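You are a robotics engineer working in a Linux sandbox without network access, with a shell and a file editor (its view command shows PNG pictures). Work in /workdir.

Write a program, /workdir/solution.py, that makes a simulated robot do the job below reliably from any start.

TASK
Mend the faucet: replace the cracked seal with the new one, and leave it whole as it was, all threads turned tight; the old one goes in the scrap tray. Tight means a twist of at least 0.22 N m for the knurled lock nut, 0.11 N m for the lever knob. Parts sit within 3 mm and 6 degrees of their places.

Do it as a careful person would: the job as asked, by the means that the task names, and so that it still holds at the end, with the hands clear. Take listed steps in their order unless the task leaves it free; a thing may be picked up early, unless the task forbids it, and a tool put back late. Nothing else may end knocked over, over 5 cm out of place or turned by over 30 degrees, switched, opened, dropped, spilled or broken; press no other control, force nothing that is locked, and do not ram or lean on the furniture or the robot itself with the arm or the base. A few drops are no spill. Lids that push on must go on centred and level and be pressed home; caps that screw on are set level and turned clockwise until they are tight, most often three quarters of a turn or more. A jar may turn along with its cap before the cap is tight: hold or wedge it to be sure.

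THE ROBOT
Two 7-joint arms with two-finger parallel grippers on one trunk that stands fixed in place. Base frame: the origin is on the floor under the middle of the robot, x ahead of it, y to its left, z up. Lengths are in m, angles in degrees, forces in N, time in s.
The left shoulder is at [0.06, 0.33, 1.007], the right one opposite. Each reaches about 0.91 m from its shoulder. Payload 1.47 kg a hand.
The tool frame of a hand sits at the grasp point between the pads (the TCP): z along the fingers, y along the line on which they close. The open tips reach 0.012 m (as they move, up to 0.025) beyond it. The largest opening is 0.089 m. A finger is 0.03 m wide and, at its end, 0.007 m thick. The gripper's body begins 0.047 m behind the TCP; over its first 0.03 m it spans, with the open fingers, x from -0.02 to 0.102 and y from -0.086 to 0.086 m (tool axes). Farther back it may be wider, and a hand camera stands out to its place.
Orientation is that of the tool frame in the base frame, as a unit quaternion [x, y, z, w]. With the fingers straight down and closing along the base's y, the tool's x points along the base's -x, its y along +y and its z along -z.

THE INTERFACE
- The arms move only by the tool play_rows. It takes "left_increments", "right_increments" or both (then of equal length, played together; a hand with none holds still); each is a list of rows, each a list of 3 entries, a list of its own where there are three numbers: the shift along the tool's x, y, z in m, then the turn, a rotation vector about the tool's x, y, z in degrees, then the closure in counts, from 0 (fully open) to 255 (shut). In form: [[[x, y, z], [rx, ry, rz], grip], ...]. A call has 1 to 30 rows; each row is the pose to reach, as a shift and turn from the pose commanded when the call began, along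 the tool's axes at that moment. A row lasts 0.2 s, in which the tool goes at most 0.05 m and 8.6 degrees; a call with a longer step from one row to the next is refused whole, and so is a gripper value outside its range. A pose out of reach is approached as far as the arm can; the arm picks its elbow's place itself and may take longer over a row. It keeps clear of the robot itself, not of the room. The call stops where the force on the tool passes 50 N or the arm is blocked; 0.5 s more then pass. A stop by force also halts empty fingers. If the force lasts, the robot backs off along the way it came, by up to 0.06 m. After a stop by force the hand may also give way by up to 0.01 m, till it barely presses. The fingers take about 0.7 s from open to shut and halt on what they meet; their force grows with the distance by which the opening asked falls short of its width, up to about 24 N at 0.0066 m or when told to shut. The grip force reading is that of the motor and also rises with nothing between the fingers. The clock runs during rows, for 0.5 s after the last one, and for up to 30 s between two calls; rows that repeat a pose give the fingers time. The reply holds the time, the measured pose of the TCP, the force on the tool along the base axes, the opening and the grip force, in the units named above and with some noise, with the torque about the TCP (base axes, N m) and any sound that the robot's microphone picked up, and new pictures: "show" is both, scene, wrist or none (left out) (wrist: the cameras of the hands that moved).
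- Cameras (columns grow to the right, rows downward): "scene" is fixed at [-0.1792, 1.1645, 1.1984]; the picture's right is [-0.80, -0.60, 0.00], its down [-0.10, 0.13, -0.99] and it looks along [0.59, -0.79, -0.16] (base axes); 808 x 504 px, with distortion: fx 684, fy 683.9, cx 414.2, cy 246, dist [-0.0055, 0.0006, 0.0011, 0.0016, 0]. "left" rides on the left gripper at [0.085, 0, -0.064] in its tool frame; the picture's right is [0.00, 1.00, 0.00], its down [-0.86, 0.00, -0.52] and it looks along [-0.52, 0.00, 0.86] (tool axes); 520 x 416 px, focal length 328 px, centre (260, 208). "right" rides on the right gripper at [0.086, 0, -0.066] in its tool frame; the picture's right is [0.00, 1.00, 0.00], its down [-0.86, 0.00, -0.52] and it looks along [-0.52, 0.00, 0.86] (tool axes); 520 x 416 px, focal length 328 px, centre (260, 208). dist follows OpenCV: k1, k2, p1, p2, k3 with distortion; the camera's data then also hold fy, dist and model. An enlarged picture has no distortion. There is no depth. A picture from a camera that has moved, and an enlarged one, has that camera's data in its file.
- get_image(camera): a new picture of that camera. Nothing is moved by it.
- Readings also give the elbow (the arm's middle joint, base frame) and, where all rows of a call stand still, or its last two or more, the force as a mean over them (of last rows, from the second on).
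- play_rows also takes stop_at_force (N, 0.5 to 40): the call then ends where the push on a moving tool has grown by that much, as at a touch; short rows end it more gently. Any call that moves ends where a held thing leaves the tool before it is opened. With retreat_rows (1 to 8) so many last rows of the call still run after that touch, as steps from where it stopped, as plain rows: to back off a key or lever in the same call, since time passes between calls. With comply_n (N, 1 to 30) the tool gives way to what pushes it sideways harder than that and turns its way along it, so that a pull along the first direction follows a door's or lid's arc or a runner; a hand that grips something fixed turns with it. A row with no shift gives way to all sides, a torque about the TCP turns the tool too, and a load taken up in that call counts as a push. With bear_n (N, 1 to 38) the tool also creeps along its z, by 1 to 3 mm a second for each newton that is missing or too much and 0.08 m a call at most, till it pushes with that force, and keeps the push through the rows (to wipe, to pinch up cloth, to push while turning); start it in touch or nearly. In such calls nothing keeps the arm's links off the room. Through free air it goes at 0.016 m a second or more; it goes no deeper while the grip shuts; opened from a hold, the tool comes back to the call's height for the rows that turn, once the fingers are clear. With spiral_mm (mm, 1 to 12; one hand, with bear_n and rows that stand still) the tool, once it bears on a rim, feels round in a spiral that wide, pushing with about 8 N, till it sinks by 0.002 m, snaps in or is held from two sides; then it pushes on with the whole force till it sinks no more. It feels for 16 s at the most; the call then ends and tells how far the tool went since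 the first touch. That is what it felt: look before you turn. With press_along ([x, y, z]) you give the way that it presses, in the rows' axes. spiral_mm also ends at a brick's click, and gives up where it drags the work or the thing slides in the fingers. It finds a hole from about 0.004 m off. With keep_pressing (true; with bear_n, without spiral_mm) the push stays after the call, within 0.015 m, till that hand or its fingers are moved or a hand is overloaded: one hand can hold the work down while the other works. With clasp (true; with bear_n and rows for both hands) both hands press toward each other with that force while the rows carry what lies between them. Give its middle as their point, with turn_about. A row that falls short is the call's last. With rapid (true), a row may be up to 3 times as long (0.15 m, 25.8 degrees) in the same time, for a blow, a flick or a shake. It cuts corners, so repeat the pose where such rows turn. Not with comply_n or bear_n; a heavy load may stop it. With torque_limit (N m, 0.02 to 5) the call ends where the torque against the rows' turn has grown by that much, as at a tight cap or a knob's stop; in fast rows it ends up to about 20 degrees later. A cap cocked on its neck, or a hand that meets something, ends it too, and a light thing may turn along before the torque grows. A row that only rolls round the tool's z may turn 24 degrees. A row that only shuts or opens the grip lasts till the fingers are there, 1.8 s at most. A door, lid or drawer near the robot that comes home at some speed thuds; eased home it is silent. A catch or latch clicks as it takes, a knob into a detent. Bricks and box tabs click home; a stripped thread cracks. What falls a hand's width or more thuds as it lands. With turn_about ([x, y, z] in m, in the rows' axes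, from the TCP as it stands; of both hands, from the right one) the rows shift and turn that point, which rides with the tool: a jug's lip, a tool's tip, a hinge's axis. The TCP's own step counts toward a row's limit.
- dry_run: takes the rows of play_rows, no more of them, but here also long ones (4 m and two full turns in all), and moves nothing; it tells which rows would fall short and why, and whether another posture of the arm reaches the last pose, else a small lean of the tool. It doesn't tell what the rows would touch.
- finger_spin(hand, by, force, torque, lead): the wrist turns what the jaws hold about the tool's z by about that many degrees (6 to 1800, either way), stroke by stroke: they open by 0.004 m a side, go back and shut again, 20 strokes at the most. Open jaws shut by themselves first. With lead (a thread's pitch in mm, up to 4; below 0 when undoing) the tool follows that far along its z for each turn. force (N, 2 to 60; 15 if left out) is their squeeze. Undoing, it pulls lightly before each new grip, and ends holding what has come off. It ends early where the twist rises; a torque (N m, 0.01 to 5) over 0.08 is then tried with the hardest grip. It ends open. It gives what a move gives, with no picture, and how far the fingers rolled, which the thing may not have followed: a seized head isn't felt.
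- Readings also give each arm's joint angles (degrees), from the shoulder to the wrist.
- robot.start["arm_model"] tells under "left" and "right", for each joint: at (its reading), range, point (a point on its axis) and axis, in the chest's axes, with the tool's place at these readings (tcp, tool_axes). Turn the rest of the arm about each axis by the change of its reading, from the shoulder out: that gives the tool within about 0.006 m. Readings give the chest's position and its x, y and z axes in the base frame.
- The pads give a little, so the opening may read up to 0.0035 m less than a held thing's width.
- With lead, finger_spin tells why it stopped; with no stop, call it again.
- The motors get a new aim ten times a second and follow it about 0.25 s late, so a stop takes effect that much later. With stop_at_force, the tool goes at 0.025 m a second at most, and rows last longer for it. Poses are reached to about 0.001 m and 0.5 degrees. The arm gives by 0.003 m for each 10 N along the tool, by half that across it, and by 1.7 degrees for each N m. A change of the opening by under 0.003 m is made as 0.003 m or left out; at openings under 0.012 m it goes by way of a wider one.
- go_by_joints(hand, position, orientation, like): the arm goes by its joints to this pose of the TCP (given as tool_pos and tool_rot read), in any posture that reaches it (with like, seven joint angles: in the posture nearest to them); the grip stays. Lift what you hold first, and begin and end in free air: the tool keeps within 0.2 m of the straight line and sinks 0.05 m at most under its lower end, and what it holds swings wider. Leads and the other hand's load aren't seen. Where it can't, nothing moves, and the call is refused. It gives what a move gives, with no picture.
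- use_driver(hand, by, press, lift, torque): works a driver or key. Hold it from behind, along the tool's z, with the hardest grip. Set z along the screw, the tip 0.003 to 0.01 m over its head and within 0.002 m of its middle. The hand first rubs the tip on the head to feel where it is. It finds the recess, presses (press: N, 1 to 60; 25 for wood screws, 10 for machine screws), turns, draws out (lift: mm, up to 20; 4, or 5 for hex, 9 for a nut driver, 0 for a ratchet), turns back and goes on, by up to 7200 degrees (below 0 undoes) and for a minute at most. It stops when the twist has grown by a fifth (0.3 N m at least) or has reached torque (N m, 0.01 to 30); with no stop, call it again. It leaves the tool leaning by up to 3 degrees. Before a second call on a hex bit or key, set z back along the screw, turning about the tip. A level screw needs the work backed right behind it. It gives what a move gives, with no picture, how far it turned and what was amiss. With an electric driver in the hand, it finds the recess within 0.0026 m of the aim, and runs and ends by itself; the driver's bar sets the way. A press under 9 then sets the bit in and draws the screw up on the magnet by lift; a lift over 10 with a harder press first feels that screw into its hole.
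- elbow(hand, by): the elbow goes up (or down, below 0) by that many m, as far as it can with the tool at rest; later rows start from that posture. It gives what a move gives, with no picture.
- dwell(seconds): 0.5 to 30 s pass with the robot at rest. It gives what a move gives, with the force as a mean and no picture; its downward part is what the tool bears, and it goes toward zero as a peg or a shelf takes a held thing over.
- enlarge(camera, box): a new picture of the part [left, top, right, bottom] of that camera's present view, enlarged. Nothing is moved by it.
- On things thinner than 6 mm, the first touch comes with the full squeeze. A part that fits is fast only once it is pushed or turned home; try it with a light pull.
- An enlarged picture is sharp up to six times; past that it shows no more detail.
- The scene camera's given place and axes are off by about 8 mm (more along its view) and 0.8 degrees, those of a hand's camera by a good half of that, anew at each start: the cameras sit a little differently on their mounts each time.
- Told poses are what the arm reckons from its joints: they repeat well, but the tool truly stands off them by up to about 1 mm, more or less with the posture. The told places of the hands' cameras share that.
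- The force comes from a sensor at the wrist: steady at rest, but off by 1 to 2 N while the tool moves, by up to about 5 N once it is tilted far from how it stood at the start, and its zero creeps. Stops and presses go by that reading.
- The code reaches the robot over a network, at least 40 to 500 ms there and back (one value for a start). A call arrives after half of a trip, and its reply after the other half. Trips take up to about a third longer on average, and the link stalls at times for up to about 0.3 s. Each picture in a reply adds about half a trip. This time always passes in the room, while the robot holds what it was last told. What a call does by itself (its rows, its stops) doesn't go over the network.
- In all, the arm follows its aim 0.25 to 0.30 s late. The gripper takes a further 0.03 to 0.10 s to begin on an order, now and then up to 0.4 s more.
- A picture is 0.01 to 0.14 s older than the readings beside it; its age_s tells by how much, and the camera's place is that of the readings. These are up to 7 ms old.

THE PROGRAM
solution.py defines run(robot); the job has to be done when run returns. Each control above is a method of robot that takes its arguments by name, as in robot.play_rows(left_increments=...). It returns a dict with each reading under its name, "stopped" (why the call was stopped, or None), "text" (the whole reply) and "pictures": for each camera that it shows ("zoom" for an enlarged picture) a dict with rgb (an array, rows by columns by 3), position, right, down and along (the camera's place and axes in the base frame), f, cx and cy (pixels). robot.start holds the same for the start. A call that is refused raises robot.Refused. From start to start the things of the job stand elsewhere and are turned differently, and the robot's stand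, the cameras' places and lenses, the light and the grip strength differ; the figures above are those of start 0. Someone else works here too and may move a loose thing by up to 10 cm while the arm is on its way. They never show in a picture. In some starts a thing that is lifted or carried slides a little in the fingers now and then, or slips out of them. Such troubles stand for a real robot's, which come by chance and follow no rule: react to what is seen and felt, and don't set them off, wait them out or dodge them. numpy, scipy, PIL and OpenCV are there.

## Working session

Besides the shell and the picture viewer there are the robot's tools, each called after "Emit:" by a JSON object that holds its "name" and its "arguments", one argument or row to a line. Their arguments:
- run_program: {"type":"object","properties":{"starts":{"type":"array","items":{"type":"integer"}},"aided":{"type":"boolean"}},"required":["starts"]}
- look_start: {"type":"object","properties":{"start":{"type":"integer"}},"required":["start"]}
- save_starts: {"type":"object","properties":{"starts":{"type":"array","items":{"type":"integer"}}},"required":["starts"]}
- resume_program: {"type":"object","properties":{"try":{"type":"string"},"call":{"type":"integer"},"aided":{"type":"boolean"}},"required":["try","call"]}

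Start 0 reads:
t: 0.0
left_tool_pos: [0.3376, 0.3166, 1.1742]
left_tool_rot: [0.0, 1.0, 0.0, 0.0]
left_force: [0.0, 0.0, -0.1]
left_torque: [0.0, 0.01, 0.0]
left_gripper_width: 0.0887
left_finger_force: 0.0
left_joint angles: [56.5, -42.7, -28.3, 111.6, -19.6, 106.5, -150.8]
left_elbow: [-0.01, 0.4809, 1.254]
right_tool_pos: [0.3193, -0.0254, 1.2339]
right_tool_rot: [0.0, 1.0, 0.0, 0.0]
right_force: [0.0, 0.0, 0.0]
right_torque: [0.0, 0.01, 0.0]
right_gripper_width: 0.0887
right_finger_force: 0.1
right_joint angles: [44.8, -6.2, 4.2, 78.7, 0.5, 107.5, -130.8]
right_elbow: [0.0721, -0.3129, 1.3042]
chest position: [-0.0002, -0.0, 1.007]
chest axes: [[1.0, 0.0, 0.0], [0.0, 1.0, 0.0], [0.0, 0.0, 1.0]]
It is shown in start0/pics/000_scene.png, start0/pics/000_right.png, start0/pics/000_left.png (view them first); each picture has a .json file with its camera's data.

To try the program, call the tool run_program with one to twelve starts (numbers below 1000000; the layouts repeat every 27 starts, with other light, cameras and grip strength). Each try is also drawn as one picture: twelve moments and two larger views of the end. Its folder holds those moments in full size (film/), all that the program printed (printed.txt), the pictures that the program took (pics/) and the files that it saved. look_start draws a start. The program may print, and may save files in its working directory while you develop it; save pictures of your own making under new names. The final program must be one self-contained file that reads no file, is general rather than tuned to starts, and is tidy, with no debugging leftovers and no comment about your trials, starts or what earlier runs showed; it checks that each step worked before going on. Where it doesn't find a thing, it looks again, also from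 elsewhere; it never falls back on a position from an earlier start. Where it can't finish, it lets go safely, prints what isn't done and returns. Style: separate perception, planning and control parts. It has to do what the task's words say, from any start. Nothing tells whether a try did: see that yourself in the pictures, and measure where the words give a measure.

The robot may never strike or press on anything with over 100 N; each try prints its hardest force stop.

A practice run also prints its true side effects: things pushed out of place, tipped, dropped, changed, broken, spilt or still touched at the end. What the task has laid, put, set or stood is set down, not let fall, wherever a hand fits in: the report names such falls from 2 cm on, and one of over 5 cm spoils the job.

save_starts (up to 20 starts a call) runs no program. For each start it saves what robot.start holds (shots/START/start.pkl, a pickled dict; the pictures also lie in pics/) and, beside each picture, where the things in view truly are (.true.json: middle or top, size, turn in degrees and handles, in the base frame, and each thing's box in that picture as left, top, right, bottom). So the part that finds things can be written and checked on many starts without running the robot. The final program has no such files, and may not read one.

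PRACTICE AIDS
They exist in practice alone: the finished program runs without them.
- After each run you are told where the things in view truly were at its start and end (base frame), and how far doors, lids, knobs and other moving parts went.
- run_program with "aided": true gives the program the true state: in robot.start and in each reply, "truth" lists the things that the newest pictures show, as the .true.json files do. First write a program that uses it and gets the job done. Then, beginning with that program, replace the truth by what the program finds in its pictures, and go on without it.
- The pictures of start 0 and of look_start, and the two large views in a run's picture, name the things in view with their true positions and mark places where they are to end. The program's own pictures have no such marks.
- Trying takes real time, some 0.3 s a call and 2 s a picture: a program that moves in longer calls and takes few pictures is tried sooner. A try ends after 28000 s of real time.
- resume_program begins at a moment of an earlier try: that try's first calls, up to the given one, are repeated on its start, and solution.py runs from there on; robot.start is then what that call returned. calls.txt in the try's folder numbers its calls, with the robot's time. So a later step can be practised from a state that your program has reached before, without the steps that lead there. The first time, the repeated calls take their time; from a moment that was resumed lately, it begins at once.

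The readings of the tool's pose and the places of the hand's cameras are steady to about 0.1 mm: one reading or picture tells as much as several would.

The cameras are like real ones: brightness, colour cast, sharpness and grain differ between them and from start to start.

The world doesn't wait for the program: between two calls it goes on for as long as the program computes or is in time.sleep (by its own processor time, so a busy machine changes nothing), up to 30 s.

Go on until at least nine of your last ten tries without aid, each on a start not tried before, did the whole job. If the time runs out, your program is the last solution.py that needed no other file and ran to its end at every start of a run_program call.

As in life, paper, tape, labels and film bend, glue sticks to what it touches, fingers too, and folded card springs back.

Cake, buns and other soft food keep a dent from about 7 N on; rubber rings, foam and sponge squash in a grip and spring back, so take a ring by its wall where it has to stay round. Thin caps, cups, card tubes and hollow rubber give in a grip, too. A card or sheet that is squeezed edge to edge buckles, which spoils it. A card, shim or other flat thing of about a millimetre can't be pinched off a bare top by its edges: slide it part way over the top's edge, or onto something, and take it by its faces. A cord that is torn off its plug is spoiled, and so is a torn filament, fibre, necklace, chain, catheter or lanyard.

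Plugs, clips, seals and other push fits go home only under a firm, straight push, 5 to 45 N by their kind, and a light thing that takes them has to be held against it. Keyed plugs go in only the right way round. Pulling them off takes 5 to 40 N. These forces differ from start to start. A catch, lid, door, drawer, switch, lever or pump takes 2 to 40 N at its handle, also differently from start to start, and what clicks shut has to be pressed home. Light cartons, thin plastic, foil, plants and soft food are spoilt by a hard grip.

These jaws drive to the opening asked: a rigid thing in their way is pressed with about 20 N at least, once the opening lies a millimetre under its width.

```bash
cd /workdir; ls -laR . | head -50; cat start0/pics/*.json; nproc; free -g; python3 -c "import sys, numpy, scipy, cv2, PIL; print(sys.version, numpy.__version__, scipy.__version__, cv2.__version__, PIL.__version__)"; pip list 2>/dev/null
```

```text
.:
total 16
drwxr-xr-x  4 agent agent 4096 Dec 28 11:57 .
drwxr-xr-x 22 root  root  4096 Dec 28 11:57 ..
drwxr-xr-x  2 agent agent 4096 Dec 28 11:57 pics
drwxr-xr-x  3 agent agent 4096 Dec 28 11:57 start0

./pics:
total 8
drwxr-xr-x 2 agent agent 4096 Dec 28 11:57 .
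drwxr-xr-x 4 agent agent 4096 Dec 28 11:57 ..

./start0:
total 12
drwxr-xr-x 3 agent agent 4096 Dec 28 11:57 .
drwxr-xr-x 4 agent agent 4096 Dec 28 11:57 ..
drwxr-xr-x 2 agent agent 4096 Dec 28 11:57 pics

./start0/pics:
total 1260
drwxr-xr-x 2 agent agent   4096 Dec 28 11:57 .
drwxr-xr-x 3 agent agent   4096 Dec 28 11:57 ..
-rw-r--r-- 1 agent agent    195 Jan  1  1970 000_left.json
-rw-r--r-- 1 agent agent 303571 Jan  1  1970 000_left.png
-rw-r--r-- 1 agent agent    192 Jan  1  1970 000_right.json
-rw-r--r-- 1 agent agent 304280 Jan  1  1970 000_right.png
-rw-r--r-- 1 agent agent    278 Jan  1  1970 000_scene.json
-rw-r--r-- 1 agent agent 653048 Jan  1  1970 000_scene.png
{"position": [0.2521, 0.3167, 1.2394], "right": [-0.0012, 1.0, 0.0004], "down": [0.8557, 0.0008, 0.5176], "along": [0.5176, 0.0009, -0.8557], "f": 327.5, "cx": 260.0, "cy": 208.0, "age_s": 0.098}{"position": [0.2325, -0.027, 1.3007], "right": [-0.0012, 1.0, -0.0], "down": [0.8557, 0.001, 0.5175], "along": [0.5176, 0.0006, -0.8557], "f": 327.5, "cx": 260.0, "cy": 208.0, "age_s": 0.103}{"position": [-0.1792, 1.1645, 1.1984], "right": [-0.7995, -0.6007, 0.0], "down": [-0.0952, 0.1266, -0.9874], "along": [0.5931, -0.7894, -0.1584], "f": 684.0, "cx": 414.2, "cy": 246.0, "fy": 683.9, "dist": [-0.0055, 0.0006, 0.0011, 0.0016, 0], "model": "radial", "age_s": 0.096}2
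               total        used        free      shared  buff/cache   available
Mem:               3           0           3           0           0           3
Swap:              0           0           0
3.13.15 (main, Aug  5 2026, 12:25:43) [GCC 15.3.0] 2.3.5 1.16.1 4.12.0 12.3.0
```

View /workdir/start0/pics/000_scene.png

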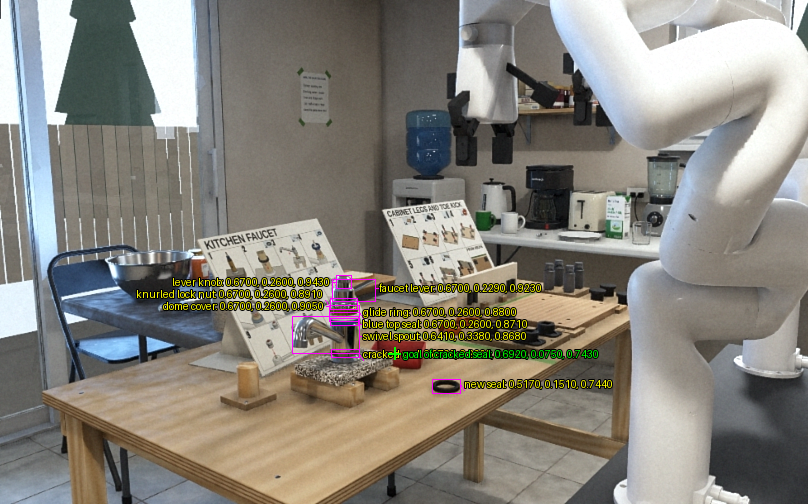

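View /workdir/start0/pics/000_right.png

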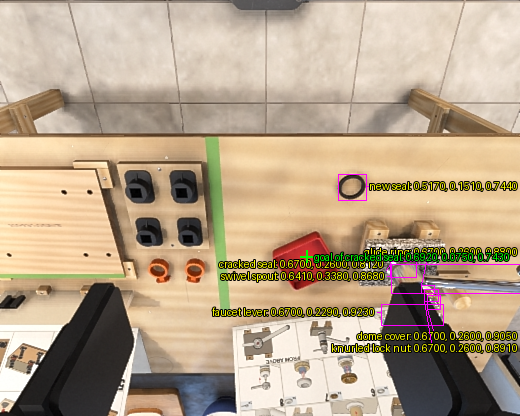

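View /workdir/start0/pics/000_left.png

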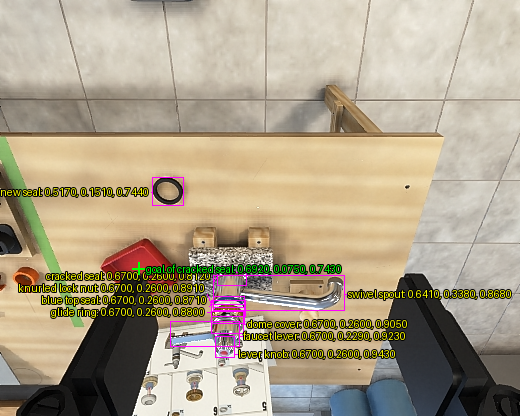

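Emit:
{"name": "save_starts", "arguments": {
  "starts": [0,1,2,3,4,5,6,7,8,9,10,11,12,13]
}}

```text
shots/0: start.pkl, pics/000_scene.true.json, pics/000_right.true.json, pics/000_left.true.json
shots/1: start.pkl, pics/000_scene.true.json, pics/000_right.true.json, pics/000_left.true.json
shots/2: start.pkl, pics/000_scene.true.json, pics/000_right.true.json, pics/000_left.true.json
shots/3: start.pkl, pics/000_scene.true.json, pics/000_right.true.json, pics/000_left.true.json
shots/4: start.pkl, pics/000_scene.true.json, pics/000_right.true.json, pics/000_left.true.json
shots/5: start.pkl, pics/000_scene.true.json, pics/000_right.true.json, pics/000_left.true.json
shots/6: start.pkl, pics/000_scene.true.json, pics/000_right.true.json, pics/000_left.true.json
shots/7: start.pkl, pics/000_scene.true.json, pics/000_right.true.json, pics/000_left.true.json
shots/8: start.pkl, pics/000_scene.true.json, pics/000_right.true.json, pics/000_left.true.json
shots/9: start.pkl, pics/000_scene.true.json, pics/000_right.true.json, pics/000_left.true.json
shots/10: start.pkl, pics/000_scene.true.json, pics/000_right.true.json, pics/000_left.true.json
shots/11: start.pkl, pics/000_scene.true.json, pics/000_right.true.json, pics/000_left.true.json
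shots/12: start.pkl, pics/000_scene.true.json, pics/000_right.true.json, pics/000_left.true.json
shots/13: start.pkl, pics/000_scene.true.json, pics/000_right.true.json, pics/000_left.true.json
```

Emit:
{"name": "look_start", "arguments": {
  "start": 1
}}

```text
t: 0.0
left_tool_pos: [0.3497, 0.1757, 1.2001]
left_tool_rot: [0.0, 1.0, 0.0, 0.0]
left_force: [-0.1, 0.0, 0.1]
left_torque: [0.0, -0.02, 0.0]
left_gripper_width: 0.0887
left_finger_force: 0.1
left_joint angles: [74.3, -28.4, -29.6, 99.9, -14.0, 104.9, -135.9]
left_elbow: [0.0579, 0.4321, 1.2869]
right_tool_pos: [0.3693, -0.1281, 1.2245]
right_tool_rot: [0.0, 1.0, 0.0, 0.0]
right_force: [0.0, 0.1, 0.1]
right_torque: [-0.01, 0.0, 0.0]
right_gripper_width: 0.0887
right_finger_force: 0.2
right_joint angles: [58.0, -14.1, -19.3, 87.4, -4.8, 106.0, -142.1]
right_elbow: [0.0618, -0.3589, 1.303]
chest position: [0.0, -0.0003, 1.0071]
chest axes: [[1.0, 0.0, 0.0], [0.0, 1.0, 0.0], [0.0, 0.0, 1.0]]
pictures: runs/002_start1/pics/000_scene.png, runs/002_start1/pics/000_right.png, runs/002_start1/pics/000_left.png
```

```bash
cd /workdir; cat shots/0/pics/000_scene.true.json; echo; cat shots/0/pics/000_left.true.json; echo; ls shots/0/pics; python3 -c "
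import pickle
d=pickle.load(open('shots/0/start.pkl','rb'))
for k,v in d.items():
    if k=='pictures':
        for c,p in v.items(): print(c,{a:(b if a!='rgb' else b.shape) for a,b in p.items()})
    else: print(k,repr(v))
"
```

```text
{"time_s": 0.0, "things": [{"name": "new seal", "centre": [0.517, 0.151, 0.744], "size": [0.051, 0.051, 0.009], "yaw": -81.0, "tilt": 0, "foot_top_z": [0.74, 0.749], "box": [432, 379, 460, 393]}, {"name": "swivel spout", "centre": [0.641, 0.338, 0.868], "size": [0.218, 0.051, 0.102], "yaw": -70.0, "tilt": 0, "foot_top_z": [0.817, 0.919], "box": [292, 316, 359, 353]}, {"name": "blue top seal", "centre": [0.67, 0.26, 0.871], "size": [0.051, 0.051, 0.009], "yaw": -90.0, "tilt": 0, "foot_top_z": [0.867, 0.876], "box": [330, 318, 358, 325]}, {"name": "glide ring", "centre": [0.67, 0.26, 0.88], "size": [0.053, 0.053, 0.009], "yaw": -90.0, "tilt": 0, "foot_top_z": [0.876, 0.885], "box": [329, 312, 359, 321]}, {"name": "dome cover", "centre": [0.67, 0.26, 0.905], "size": [0.048, 0.048, 0.014], "yaw": -90.0, "tilt": 0, "foot_top_z": [0.898, 0.912], "box": [330, 298, 357, 309]}, {"name": "faucet lever", "centre": [0.67, 0.229, 0.923], "size": [0.102, 0.039, 0.022], "yaw": -90.0, "tilt": 0, "foot_top_z": [0.912, 0.934], "box": [332, 279, 375, 301]}, {"name": "knurled lock nut", "centre": [0.67, 0.26, 0.891], "size": [0.05, 0.05, 0.013], "yaw": -90.0, "tilt": 0, "foot_top_z": [0.885, 0.898], "box": [329, 305, 359, 316]}, {"name": "lever knob", "centre": [0.67, 0.26, 0.943], "size": [0.027, 0.027, 0.021], "yaw": -90.0, "tilt": 0, "foot_top_z": [0.932, 0.953], "box": [336, 275, 351, 288]}, {"name": "cracked seal", "centre": [0.67, 0.26, 0.812], "size": [0.051, 0.051, 0.009], "yaw": -90.0, "tilt": 0, "foot_top_z": [0.808, 0.817], "box": [331, 349, 359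, 357]}, {"name": "scrap tray", "top": [0.692, 0.075, 0.743], "size": [0.094, 0.094], "yaw": 30.0}]}
{"time_s": 0.0, "things": [{"name": "new seal", "centre": [0.517, 0.151, 0.744], "size": [0.051, 0.051, 0.009], "yaw": -81.0, "tilt": 0, "foot_top_z": [0.74, 0.749], "box": [152, 177, 183, 205]}, {"name": "swivel spout", "centre": [0.641, 0.338, 0.868], "size": [0.218, 0.051, 0.102], "yaw": -70.0, "tilt": 0, "foot_top_z": [0.817, 0.919], "box": [213, 275, 344, 310]}, {"name": "blue top seal", "centre": [0.67, 0.26, 0.871], "size": [0.051, 0.051, 0.009], "yaw": -90.0, "tilt": 0, "foot_top_z": [0.867, 0.876], "box": [213, 296, 244, 307]}, {"name": "glide ring", "centre": [0.67, 0.26, 0.88], "size": [0.053, 0.053, 0.009], "yaw": -90.0, "tilt": 0, "foot_top_z": [0.876, 0.885], "box": [211, 300, 245, 316]}, {"name": "dome cover", "centre": [0.67, 0.26, 0.905], "size": [0.048, 0.048, 0.014], "yaw": -90.0, "tilt": 0, "foot_top_z": [0.898, 0.912], "box": [211, 311, 243, 333]}, {"name": "faucet lever", "centre": [0.67, 0.229, 0.923], "size": [0.102, 0.039, 0.022], "yaw": -90.0, "tilt": 0, "foot_top_z": [0.912, 0.934], "box": [170, 321, 239, 346]}, {"name": "knurled lock nut", "centre": [0.67, 0.26, 0.891], "size": [0.05, 0.05, 0.013], "yaw": -90.0, "tilt": 0, "foot_top_z": [0.885, 0.898], "box": [211, 304, 244, 323]}, {"name": "lever knob", "centre": [0.67, 0.26, 0.943], "size": [0.027, 0.027, 0.021], "yaw": -90.0, "tilt": 0, "foot_top_z": [0.932, 0.953], "box": [215, 336, 234, 357]}, {"name": "cracked seal", "centre": [0.67, 0.26, 0.812], "size": [0.051, 0.051, 0.009], "yaw": -90.0, "tilt": 0, "foot_top_z": [0.808, 0.817], "box": [217, 272, 246, 285]}, {"name": "scrap tray", "top": [0.692, 0.075, 0.743], "size": [0.094, 0.094], "yaw": 30.0}]}
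000_left.json
000_left.png
000_left.true.json
000_right.json
000_right.png
000_right.true.json
000_scene.json
000_scene.png
000_scene.true.json
stopped None
text 't: 0.0\nleft_tool_pos: [0.3376, 0.3166, 1.1742]\nleft_tool_rot: [0.0, 1.0, 0.0, 0.0]\nleft_force: [0.0, 0.0, -0.1]\nleft_torque: [0.0, 0.01, 0.0]\nleft_gripper_width: 0.0887\nleft_finger_force: 0.0\nleft_joint angles: [56.5, -42.7, -28.3, 111.6, -19.6, 106.5, -150.8]\nleft_elbow: [-0.01, 0.4809, 1.254]\nright_tool_pos: [0.3193, -0.0254, 1.2339]\nright_tool_rot: [0.0, 1.0, 0.0, 0.0]\nright_force: [0.0, 0.0, 0.0]\nright_torque: [0.0, 0.01, 0.0]\nright_gripper_width: 0.0887\nright_finger_force: 0.1\nright_joint angles: [44.8, -6.2, 4.2, 78.7, 0.5, 107.5, -130.8]\nright_elbow: [0.0721, -0.3129, 1.3042]\nchest position: [-0.0002, -0.0, 1.007]\nchest axes: [[1.0, 0.0, 0.0], [0.0, 1.0, 0.0], [0.0, 0.0, 1.0]]'
t 0.0
left_tool_pos [0.3376, 0.3166, 1.1742]
left_tool_rot [0.0, 1.0, 0.0, 0.0]
left_force [0.0, 0.0, -0.1]
left_torque [0.0, 0.01, 0.0]
left_gripper_width 0.0887
left_finger_force 0.0
left_joint angles [56.5, -42.7, -28.3, 111.6, -19.6, 106.5, -150.8]
left_elbow [-0.01, 0.4809, 1.254]
right_tool_pos [0.3193, -0.0254, 1.2339]
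right_tool_rot [0.0, 1.0, 0.0, 0.0]
right_force [0.0, 0.0, 0.0]
right_torque [0.0, 0.01, 0.0]
right_gripper_width 0.0887
right_finger_force 0.1
right_joint angles [44.8, -6.2, 4.2, 78.7, 0.5, 107.5, -130.8]
right_elbow [0.0721, -0.3129, 1.3042]
chest position [-0.0002, -0.0, 1.007]
chest axes [[1.0, 0.0, 0.0], [0.0, 1.0, 0.0], [0.0, 0.0, 1.0]]
scene {'position': array([-0.1792,  1.1645,  1.1984]), 'right': array([-0.7995, -0.6007,  0.    ]), 'down': array([-0.0952,  0.1266, -0.9874]), 'along': array([ 0.5931, -0.7894, -0.1584]), 'f': 684.0, 'cx': 414.2, 'cy': 246.0, 'fy': 683.9, 'dist': array([-0.0055,  0.0006,  0.0011,  0.0016,  0.    ]), 'model': 'radial', 'age_s': 0.096, 'rgb': (504, 808, 3)}
right {'position': array([ 0.2325, -0.027 ,  1.3007]), 'right': array([-0.0012,  1.    , -0.    ]), 'down': array([0.8557, 0.001 , 0.5175]), 'along': array([ 5.176e-01,  6.000e-04, -8.557e-01]), 'f': 327.5, 'cx': 260.0, 'cy': 208.0, 'age_s': 0.103, 'rgb': (416, 520, 3)}
left {'position': array([0.2521, 0.3167, 1.2394]), 'right': array([-1.2e-03,  1.0e+00,  4.0e-04]), 'down': array([8.557e-01, 8.000e-04, 5.176e-01]), 'along': array([ 0.5176,  0.0009, -0.8557]), 'f': 327.5, 'cx': 260.0, 'cy': 208.0, 'age_s': 0.098, 'rgb': (416, 520, 3)}
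arm_model {'left': {'at': [56.53, -42.65, -28.26, 111.63, -19.57, 106.49, -150.77], 'range': [[-175.0, 175.0], [-116.0, 118.0], [-175.0, 175.0], [-3.0, 181.0], [-175.0, 175.0], [-95.0, 178.0], [-175.0, 175.0]], 'point': [[0.06, 0.33, 0.0], [0.06, 0.33, 0.0], [-0.0495, 0.4956, 0.2155], [-0.01, 0.4809, 0.2468], [0.2713, 0.3534, 0.414], [0.2713, 0.3534, 0.414], [0.3376, 0.3164, 0.317]], 'axis': [[0.0, 0.0, -1.0], [0.8341, 0.5515, 0.0], [0.3737, -0.5652, -0.7355], [0.5426, 0.7763, -0.3208], [-0.837, 0.4679, -0.2836], [0.4878, 0.873, 0.0004], [-0.0001, -0.0005, 1.0]], 'slides': [False, False, False, False, False, False, False], 'tcp': [0.3376, 0.3165, 0.1672], 'tool_axes': [[-1.0, -0.0005, -0.0001], [-0.0005, 1.0, 0.0005], [0.0001, 0.0005, -1.0]]}, 'right': {'at': [44.84, -6.2, 4.2, 78.69, 0.49, 107.51, -130.85], 'range': [[-175.0, 175.0], [-116.0, 118.0], [-175.0, 175.0], [-3.0, 181.0], [-175.0, 175.0], [-95.0, 178.0], [-175.0, 175.0]], 'point': [[0.06, -0.33, 0.0], [0.06, -0.33, 0.0], [0.0376, -0.3523, 0.2913], [0.0718, -0.3129, 0.2969], [0.2697, -0.083, 0.4738], [0.2697, -0.083, 0.4738], [0.3193, -0.0255, 0.3768]], 'axis': [[0.0, 0.0, 1.0], [-0.7051, 0.7091, 0.0], [-0.0766, -0.0762, 0.9942], [-0.7548, 0.6559, -0.0079], [0.6238, 0.7215, 0.3007], [-0.7565, 0.654, 0.0003], [-0.0003, 0.0001, -1.0]], 'slides': [False, False, False, False, False, False, False], 'tcp': [0.3193, -0.0255, 0.227], 'tool_axes': [[-1.0, -0.0001, 0.0003], [-0.0001, 1.0, 0.0001], [-0.0003, 0.0001, -1.0]]}}
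```

View /workdir/runs/002_start1/pics/000_scene.png

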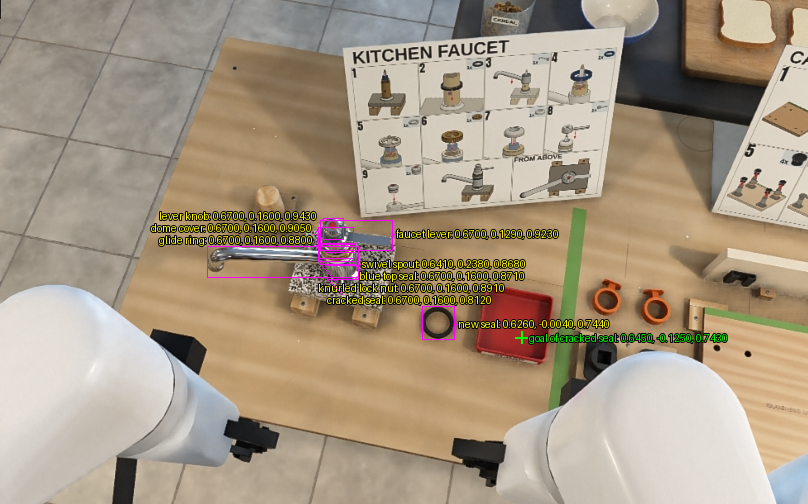

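```bash
cd /workdir; mkdir -p dev; cat > dev/mont.py <<'E'
import sys, cv2, numpy as np
def mont(files, out, cols=3, w=None, labels=True):
    ims=[cv2.imread(f) if isinstance(f,str) else f for f in files]
    if w is None: w=max(i.shape[1] for i in ims)
    ims=[cv2.resize(i,(w,int(i.shape[0]*w/i.shape[1])),interpolation=cv2.INTER_AREA if w<i.shape[1] else cv2.INTER_CUBIC) for i in ims]
    h=max(i.shape[0] for i in ims)
    rows=(len(ims)+cols-1)//cols
    M=np.zeros((rows*h,cols*w,3),np.uint8)
    for k,i in enumerate(ims):
        if labels and isinstance(files[k],str): cv2.putText(i,files[k][-34:],(3,14),0,0.45,(0,255,255),1)
        M[(k//cols)*h:(k//cols)*h+i.shape[0],(k%cols)*w:(k%cols+1)*w]=i
    cv2.imwrite(out,M)
if __name__=='__main__':
    mont(sys.argv[4:],sys.argv[1],int(sys.argv[2]),int(sys.argv[3]))
E
python3 dev/mont.py dev/m.png 3 640 shots/{2,3,4,5,6,7,8,9,10,11,12,13}/pics/000_scene.png
python3 - <<'E'
import json,pickle
for s in range(14):
    d=pickle.load(open(f'shots/{s}/start.pkl','rb'))
    T={}
    for c in ('scene','left','right'):
        for t in json.load(open(f'shots/{s}/pics/000_{c}.true.json'))['things']: T[t['name']]=t
    print(s,'scene',d['pictures']['scene']['position'],d['pictures']['scene']['rgb'].shape,'L',d['left_tool_pos'],'R',d['right_tool_pos'], d['pictures']['left']['f'],d['pictures']['left']['rgb'].shape)
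    for n,t in T.items():
        if n in ('new seal','swivel spout','faucet lever','scrap tray','lever knob','cracked seal') or s==2: print('    ',n,t.get('centre',t.get('top')),t['size'],t['yaw'])
E
```

```text
0 scene [-0.1792  1.1645  1.1984] (504, 808, 3) L [0.3376, 0.3166, 1.1742] R [0.3193, -0.0254, 1.2339] 327.5 (416, 520, 3)
     new seal [0.517, 0.151, 0.744] [0.051, 0.051, 0.009] -81.0
     swivel spout [0.641, 0.338, 0.868] [0.218, 0.051, 0.102] -70.0
     faucet lever [0.67, 0.229, 0.923] [0.102, 0.039, 0.022] -90.0
     lever knob [0.67, 0.26, 0.943] [0.027, 0.027, 0.021] -90.0
     cracked seal [0.67, 0.26, 0.812] [0.051, 0.051, 0.009] -90.0
     scrap tray [0.692, 0.075, 0.743] [0.094, 0.094] 30.0
1 scene [ 0.3114 -0.0207  1.804 ] (504, 808, 3) L [0.3497, 0.1757, 1.2001] R [0.3693, -0.1281, 1.2245] 327.5 (416, 520, 3)
     new seal [0.626, -0.004, 0.744] [0.051, 0.051, 0.009] 81.0
     swivel spout [0.641, 0.238, 0.868] [0.218, 0.051, 0.102] -70.0
     faucet lever [0.67, 0.129, 0.923] [0.102, 0.039, 0.022] -90.0
     lever knob [0.67, 0.16, 0.943] [0.027, 0.027, 0.021] -90.0
     cracked seal [0.67, 0.16, 0.812] [0.051, 0.051, 0.009] -90.0
     scrap tray [0.645, -0.125, 0.743] [0.094, 0.094] -90.0
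2 scene [3.469e-01 6.000e-04 1.787e+00] (504, 808, 3) L [0.3187, 0.2276, 1.1726] R [0.3815, -0.0908, 1.1829] 327.5 (416, 520, 3)
     new seal [0.627, 0.015, 0.744] [0.051, 0.051, 0.009] -108.0
     swivel spout [0.568, 0.198, 0.868] [0.218, 0.051, 0.102] -25.0
     blue top seal [0.643, 0.163, 0.871] [0.051, 0.051, 0.009] -45.0
     glide ring [0.643, 0.163, 0.88] [0.053, 0.053, 0.009] -45.0
     dome cover [0.643, 0.163, 0.905] [0.048, 0.048, 0.014] -45.0
     faucet lever [0.666, 0.14, 0.923] [0.102, 0.039, 0.022] -45.0
     knurled lock nut [0.643, 0.163, 0.891] [0.05, 0.05, 0.013] -45.0
     lever knob [0.643, 0.163, 0.943] [0.027, 0.027, 0.021] -45.0
     cracked seal [0.643, 0.163, 0.812] [0.051, 0.051, 0.009] -45.0
     scrap tray [0.827, -0.057, 0.743] [0.094, 0.094] -45.0
3 scene [ 0.8683 -0.8561  1.138 ] (504, 808, 3) L [0.3392, 0.1969, 1.192] R [0.3543, -0.1666, 1.1619] 327.5 (416, 520, 3)
     new seal [0.676, -0.149, 0.744] [0.051, 0.051, 0.009] 161.0
     swivel spout [0.568, 0.127, 0.868] [0.218, 0.051, 0.102] -25.0
     faucet lever [0.666, 0.07, 0.923] [0.102, 0.039, 0.022] -45.0
     lever knob [0.643, 0.092, 0.943] [0.027, 0.027, 0.021] -45.0
     cracked seal [0.643, 0.092, 0.812] [0.051, 0.051, 0.009] -45.0
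     scrap tray [0.766, -0.036, 0.743] [0.094, 0.094] 162.0
4 scene [-0.2278 -1.1266  1.366 ] (504, 808, 3) L [0.3457, 0.1843, 1.2365] R [0.3874, -0.0583, 1.233] 327.5 (416, 520, 3)
     new seal [0.733, -0.009, 0.744] [0.051, 0.051, 0.009] 0.0
     swivel spout [0.641, 0.288, 0.868] [0.218, 0.051, 0.102] -70.0
     faucet lever [0.67, 0.179, 0.923] [0.102, 0.039, 0.022] -90.0
     lever knob [0.67, 0.21, 0.943] [0.027, 0.027, 0.021] -90.0
     cracked seal [0.67, 0.21, 0.812] [0.051, 0.051, 0.009] -90.0
     scrap tray [0.557, 0.014, 0.743] [0.094, 0.094] -149.0
5 scene [ 0.3601 -0.7795  1.4868] (504, 808, 3) L [0.3566, 0.1621, 1.187] R [0.3681, -0.1338, 1.1445] 327.5 (416, 520, 3)
     new seal [0.489, 0.139, 0.744] [0.051, 0.051, 0.009] -39.0
     swivel spout [0.641, 0.188, 0.868] [0.218, 0.051, 0.102] -70.0
     faucet lever [0.67, 0.079, 0.923] [0.102, 0.039, 0.022] -90.0
     lever knob [0.67, 0.11, 0.943] [0.027, 0.027, 0.021] -90.0
     cracked seal [0.67, 0.11, 0.812] [0.051, 0.051, 0.009] -90.0
     scrap tray [0.645, -0.175, 0.743] [0.094, 0.094] -90.0
6 scene [0.0359 0.7137 1.1256] (504, 808, 3) L [0.3888, 0.2516, 1.1338] R [0.3793, -0.0957, 1.184] 327.5 (416, 520, 3)
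     new seal [0.603, 0.048, 0.744] [0.051, 0.051, 0.009] -57.0
     swivel spout [0.641, 0.238, 0.868] [0.218, 0.051, 0.102] -70.0
     faucet lever [0.67, 0.129, 0.923] [0.102, 0.039, 0.022] -90.0
     lever knob [0.67, 0.16, 0.943] [0.027, 0.027, 0.021] -90.0
     cracked seal [0.67, 0.16, 0.812] [0.051, 0.051, 0.009] -90.0
     scrap tray [0.612, -0.07, 0.743] [0.094, 0.094] -13.0
7 scene [ 0.3696 -0.0579  1.8385] (504, 808, 3) L [0.353, 0.1688, 1.1755] R [0.355, -0.1647, 1.2357] 327.5 (416, 520, 3)
     new seal [0.607, 0.193, 0.744] [0.051, 0.051, 0.009] -171.0
     swivel spout [0.641, 0.138, 0.868] [0.218, 0.051, 0.102] -70.0
     faucet lever [0.67, 0.029, 0.923] [0.102, 0.039, 0.022] -90.0
     lever knob [0.67, 0.06, 0.943] [0.027, 0.027, 0.021] -90.0
     cracked seal [0.67, 0.06, 0.812] [0.051, 0.051, 0.009] -90.0
     scrap tray [0.645, -0.225, 0.743] [0.094, 0.094] -90.0
8 scene [ 0.0518 -0.6215  1.1814] (504, 808, 3) L [0.3255, 0.2176, 1.2156] R [0.3697, -0.129, 1.185] 327.5 (416, 520, 3)
     new seal [0.71, -0.048, 0.744] [0.051, 0.051, 0.009] -90.0
     swivel spout [0.641, 0.238, 0.868] [0.218, 0.051, 0.102] -70.0
     faucet lever [0.67, 0.129, 0.923] [0.102, 0.039, 0.022] -90.0
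     lever knob [0.67, 0.16, 0.943] [0.027, 0.027, 0.021] -90.0
     cracked seal [0.67, 0.16, 0.812] [0.051, 0.051, 0.009] -90.0
     scrap tray [0.594, -0.009, 0.743] [0.094, 0.094] 15.0
9 scene [-0.1729  1.0801  1.3508] (504, 808, 3) L [0.3117, 0.236, 1.2115] R [0.3854, -0.0693, 1.1397] 327.5 (416, 520, 3)
     new seal [0.569, 0.147, 0.744] [0.051, 0.051, 0.009] 104.0
     swivel spout [0.641, 0.338, 0.868] [0.218, 0.051, 0.102] -70.0
     faucet lever [0.67, 0.229, 0.923] [0.102, 0.039, 0.022] -90.0
     lever knob [0.67, 0.26, 0.943] [0.027, 0.027, 0.021] -90.0
     cracked seal [0.67, 0.26, 0.812] [0.051, 0.051, 0.009] -90.0
     scrap tray [0.645, -0.025, 0.743] [0.094, 0.094] -90.0
10 scene [ 0.0039 -0.6901  1.1924] (504, 808, 3) L [0.3367, 0.1991, 1.1577] R [0.3758, -0.11, 1.1788] 327.5 (416, 520, 3)
     new seal [0.485, 0.031, 0.744] [0.051, 0.051, 0.009] 54.0
     swivel spout [0.641, 0.188, 0.868] [0.218, 0.051, 0.102] -70.0
     faucet lever [0.67, 0.079, 0.923] [0.102, 0.039, 0.022] -90.0
     lever knob [0.67, 0.11, 0.943] [0.027, 0.027, 0.021] -90.0
     cracked seal [0.67, 0.11, 0.812] [0.051, 0.051, 0.009] -90.0
     scrap tray [0.691, -0.057, 0.743] [0.094, 0.094] -16.0
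11 scene [ 0.1557 -0.669   1.1364] (504, 808, 3) L [0.3564, 0.2953, 1.1977] R [0.3151, -0.0592, 1.2326] 327.5 (416, 520, 3)
     new seal [0.654, 0.322, 0.744] [0.051, 0.051, 0.009] -169.0
     swivel spout [0.641, 0.288, 0.868] [0.218, 0.051, 0.102] -70.0
     faucet lever [0.67, 0.179, 0.923] [0.102, 0.039, 0.022] -90.0
     lever knob [0.67, 0.21, 0.943] [0.027, 0.027, 0.021] -90.0
     cracked seal [0.67, 0.21, 0.812] [0.051, 0.051, 0.009] -90.0
     scrap tray [0.581, 0.002, 0.743] [0.094, 0.094] -148.0
12 scene [ 0.2843 -0.8953  1.2536] (504, 808, 3) L [0.3385, 0.1971, 1.1455] R [0.3633, -0.1465, 1.2309] 327.5 (416, 520, 3)
     new seal [0.728, -0.046, 0.744] [0.051, 0.051, 0.009] 178.0
     swivel spout [0.641, 0.188, 0.868] [0.218, 0.051, 0.102] -70.0
     faucet lever [0.67, 0.079, 0.923] [0.102, 0.039, 0.022] -90.0
     lever knob [0.67, 0.11, 0.943] [0.027, 0.027, 0.021] -90.0
     cracked seal [0.67, 0.11, 0.812] [0.051, 0.051, 0.009] -90.0
     scrap tray [0.573, -0.082, 0.743] [0.094, 0.094] 80.0
13 scene [ 0.7909 -1.0654  1.3641] (504, 808, 3) L [0.3642, 0.2852, 1.1501] R [0.3169, -0.0415, 1.2345] 327.5 (416, 520, 3)
     new seal [0.579, 0.13, 0.744] [0.051, 0.051, 0.009] 75.0
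     swivel spout [0.568, 0.269, 0.868] [0.218, 0.051, 0.102] -25.0
     faucet lever [0.666, 0.211, 0.923] [0.102, 0.039, 0.022] -45.0
     lever knob [0.644, 0.233, 0.943] [0.027, 0.027, 0.021] -45.0
     cracked seal [0.644, 0.233, 0.812] [0.051, 0.051, 0.009] -45.0
     scrap tray [0.827, 0.014, 0.743] [0.094, 0.094] -45.0
```

View /workdir/dev/m.png

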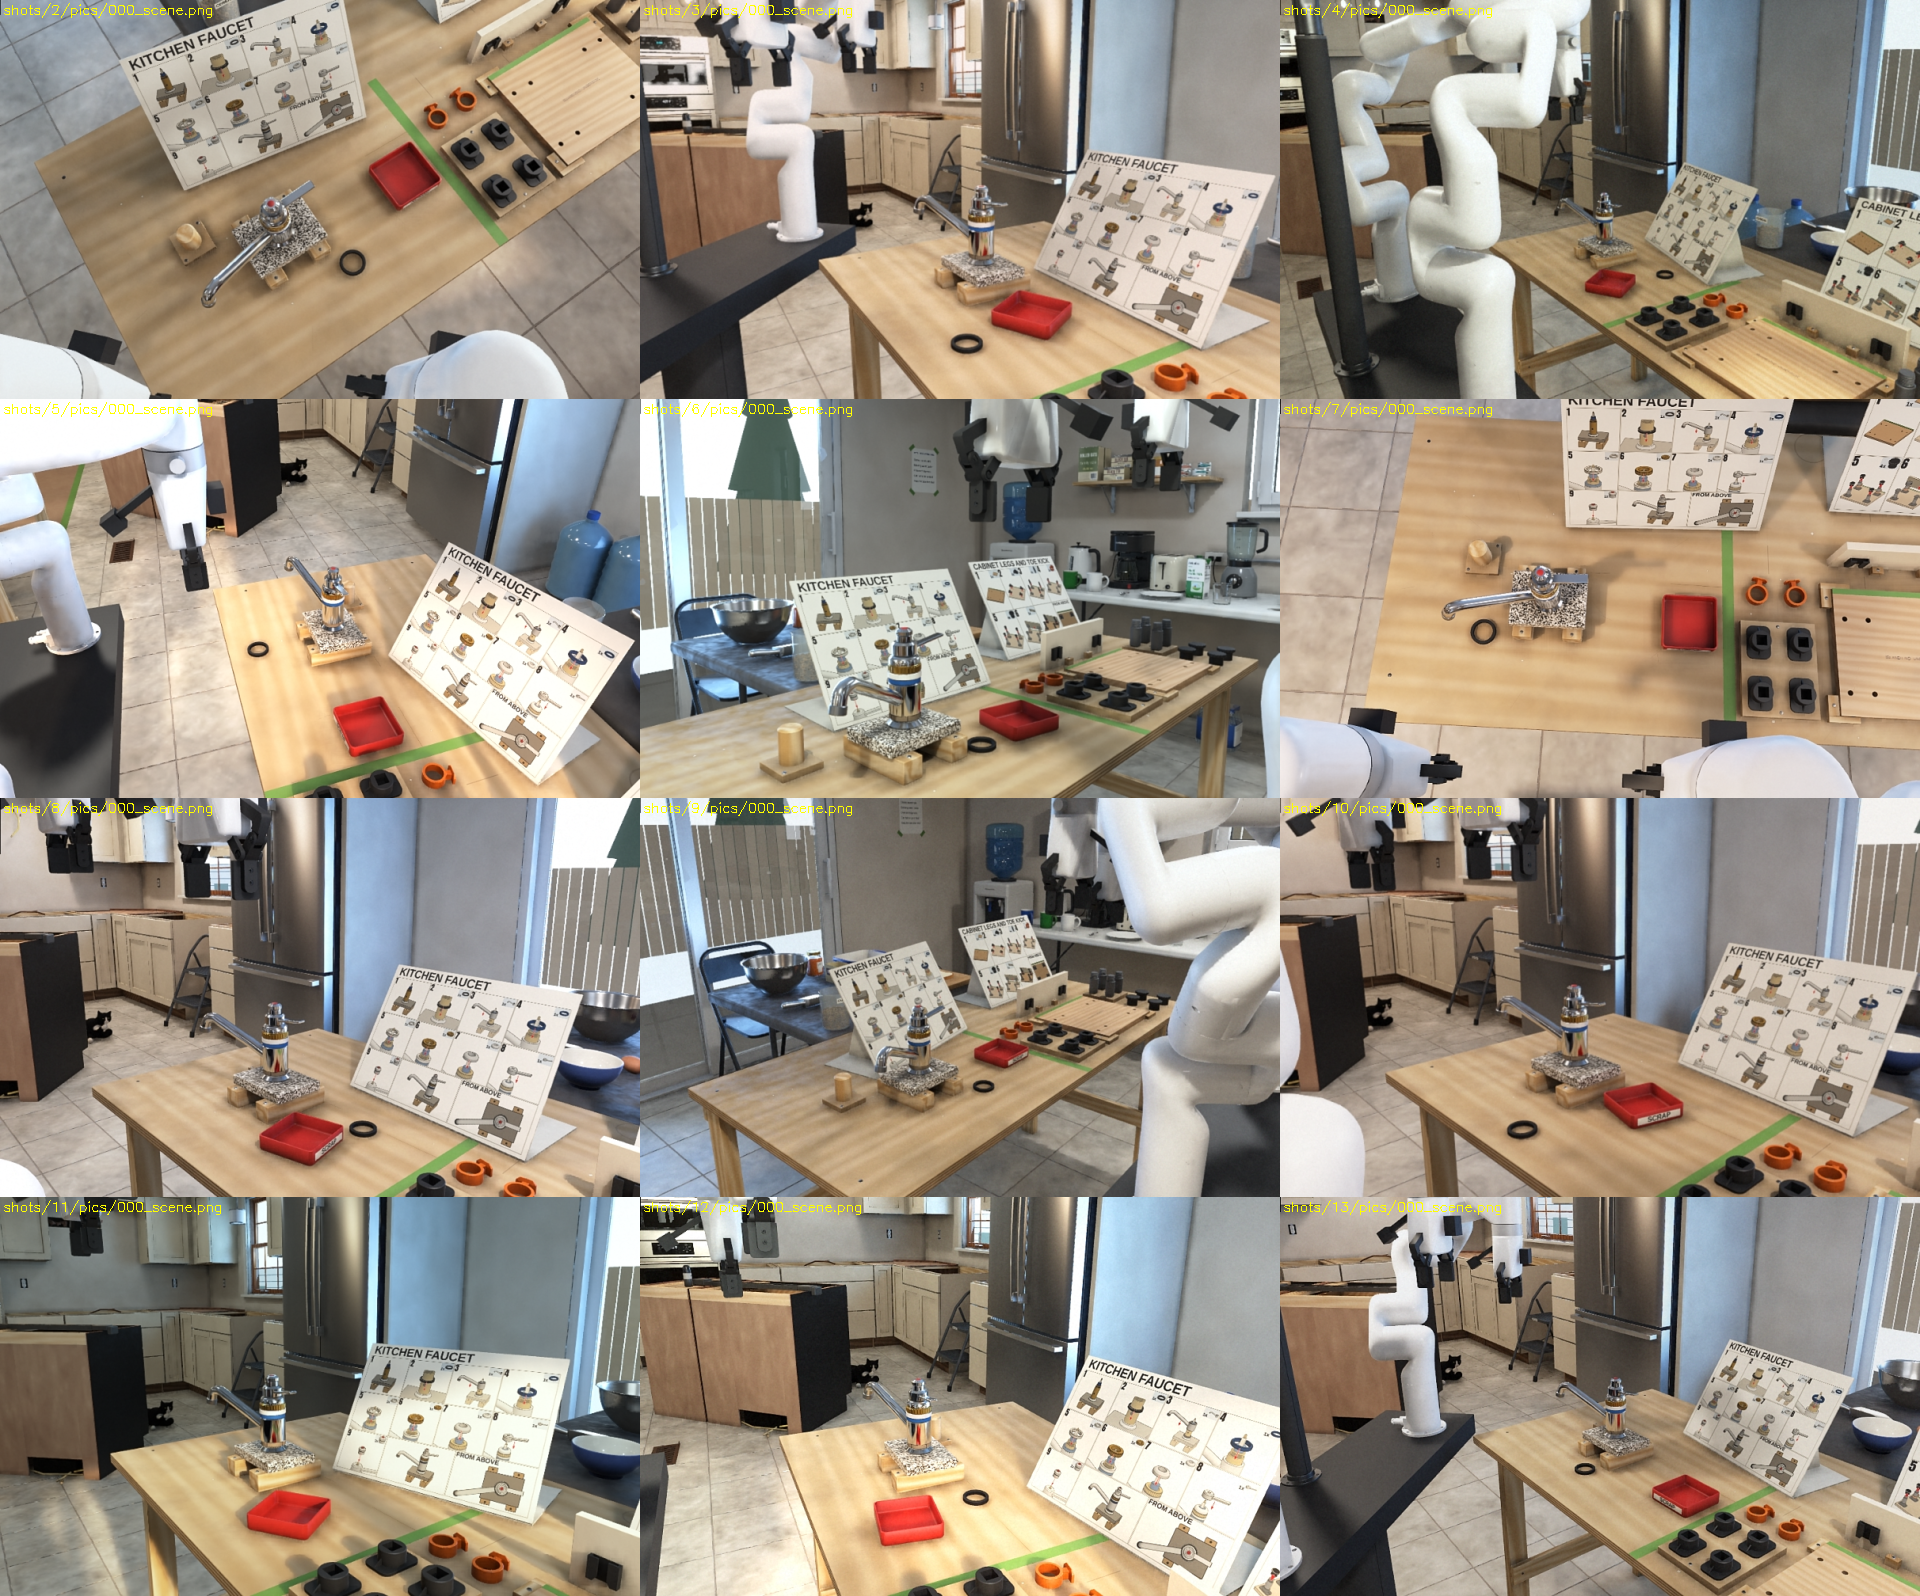

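```bash
cd /workdir; cat > solution.py <<'E'
import numpy as np
def run(robot):
    for b in ([345,55,490,145],[480,40,625,130],[345,120,490,215],[480,110,625,205],[195,170,405,330]):
        r=robot.enlarge(camera='scene',box=b)
        print(r['text'], r['pictures']['zoom']['rgb'].shape, {k:v for k,v in r['pictures']['zoom'].items() if k!='rgb'})
E
```

```text
(no output)
```

Emit:
{"name": "run_program", "arguments": {
  "starts": [1]
}}

```text
start 1: the program ran to its end; ended at 1 s after 5 calls; force stops 0; side effects: none; picture: runs/003_start1/film.png
truly, at the start (base frame, m): new seal middle [0.626, -0.004, 0.744], turned 81.0 degrees; swivel spout middle [0.641, 0.238, 0.868], turned -70.0 degrees; blue top seal middle [0.67, 0.16, 0.871], turned -90.0 degrees; glide ring middle [0.67, 0.16, 0.88], turned -90.0 degrees; dome cover middle [0.67, 0.16, 0.905], turned -90.0 degrees; faucet lever middle [0.67, 0.129, 0.923], turned -90.0 degrees; knurled lock nut middle [0.67, 0.16, 0.891], turned -90.0 degrees; lever knob middle [0.67, 0.16, 0.943], turned -90.0 degrees; cracked seal middle [0.67, 0.16, 0.812], turned -90.0 degrees; scrap tray top [0.645, -0.125, 0.743], turned -90.0 degrees
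truly, at the end (base frame, m): new seal middle [0.626, -0.004, 0.744], turned 81.0 degrees; swivel spout middle [0.641, 0.238, 0.868], turned -70.0 degrees; blue top seal middle [0.67, 0.16, 0.871], turned -90.0 degrees; glide ring middle [0.67, 0.16, 0.88], turned -90.0 degrees; dome cover middle [0.67, 0.16, 0.905], turned -90.0 degrees; faucet lever middle [0.67, 0.129, 0.923], turned -90.0 degrees; knurled lock nut middle [0.67, 0.16, 0.891], turned -90.0 degrees; lever knob middle [0.67, 0.16, 0.943], turned -90.0 degrees; cracked seal middle [0.67, 0.16, 0.812], turned -90.0 degrees; scrap tray top [0.645, -0.125, 0.743], turned -90.0 degrees
5.57 times; it has an f, cx and cy of its own (507, 808, 3) {'position': array([ 0.3114, -0.0207,  1.804 ]), 'right': array([ 0.2036, -0.9791,  0.    ]), 'down': array([-0.8965, -0.1864, -0.4019]), 'along': array([ 0.3935,  0.0818, -0.9157]), 'f': 3806.8, 'cx': 386.2, 'cy': 1067.0, 'age_s': 0.136}
5.57 times; it has an f, cx and cy of its own (507, 808, 3) {'position': array([ 0.3114, -0.0207,  1.804 ]), 'right': array([ 0.2036, -0.9791,  0.    ]), 'down': array([-0.8965, -0.1864, -0.4019]), 'along': array([ 0.3935,  0.0818, -0.9157]), 'f': 3811.2, 'cx': -366.5, 'cy': 1151.3, 'age_s': 0.107}
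5.33 times; it has an f, cx and cy of its own (507, 808, 3) {'position': array([ 0.3114, -0.0207,  1.804 ]), 'right': array([ 0.2036, -0.9791,  0.    ]), 'down': array([-0.8965, -0.1864, -0.4019]), 'along': array([ 0.3935,  0.0818, -0.9157]), 'f': 3642.5, 'cx': 386.7, 'cy': 671.7, 'age_s': 0.108}
5.33 times; it has an f, cx and cy of its own (507, 808, 3) {'position': array([ 0.3114, -0.0207,  1.804 ]), 'right': array([ 0.2036, -0.9791,  0.    ]), 'down': array([-0.8965, -0.1864, -0.4019]), 'along': array([ 0.3935,  0.0818, -0.9157]), 'f': 3642.5, 'cx': -332.2, 'cy': 725.0, 'age_s': 0.135}
3.16 times; it has an f, cx and cy of its own (507, 808, 3) {'position': array([ 0.3114, -0.0207,  1.804 ]), 'right': array([ 0.2036, -0.9791,  0.    ]), 'down': array([-0.8965, -0.1864, -0.4019]), 'along': array([ 0.3935,  0.0818, -0.9157]), 'f': 2161.5, 'cx': 765.7, 'cy': 240.9, 'age_s': 0.115}
```

```bash
cd /workdir; ls runs/003_start1 runs/003_start1/pics; cat runs/003_start1/calls.txt; python3 dev/mont.py dev/m.png 2 808 runs/003_start1/pics/*zoom*.png
```

```text
runs/003_start1:
calls.txt
film
film.png
pics
printed.txt
solution.py

runs/003_start1/pics:
000_left.json
000_left.png
000_right.json
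000_right.png
000_scene.json
000_scene.png
001_zoom.json
001_zoom.png
002_zoom.json
002_zoom.png
003_zoom.json
003_zoom.png
004_zoom.json
004_zoom.png
005_zoom.json
005_zoom.png
1 0.1 s enlarge
2 0.2 s enlarge
3 0.4 s enlarge
4 0.6 s enlarge
5 0.8 s enlarge
```

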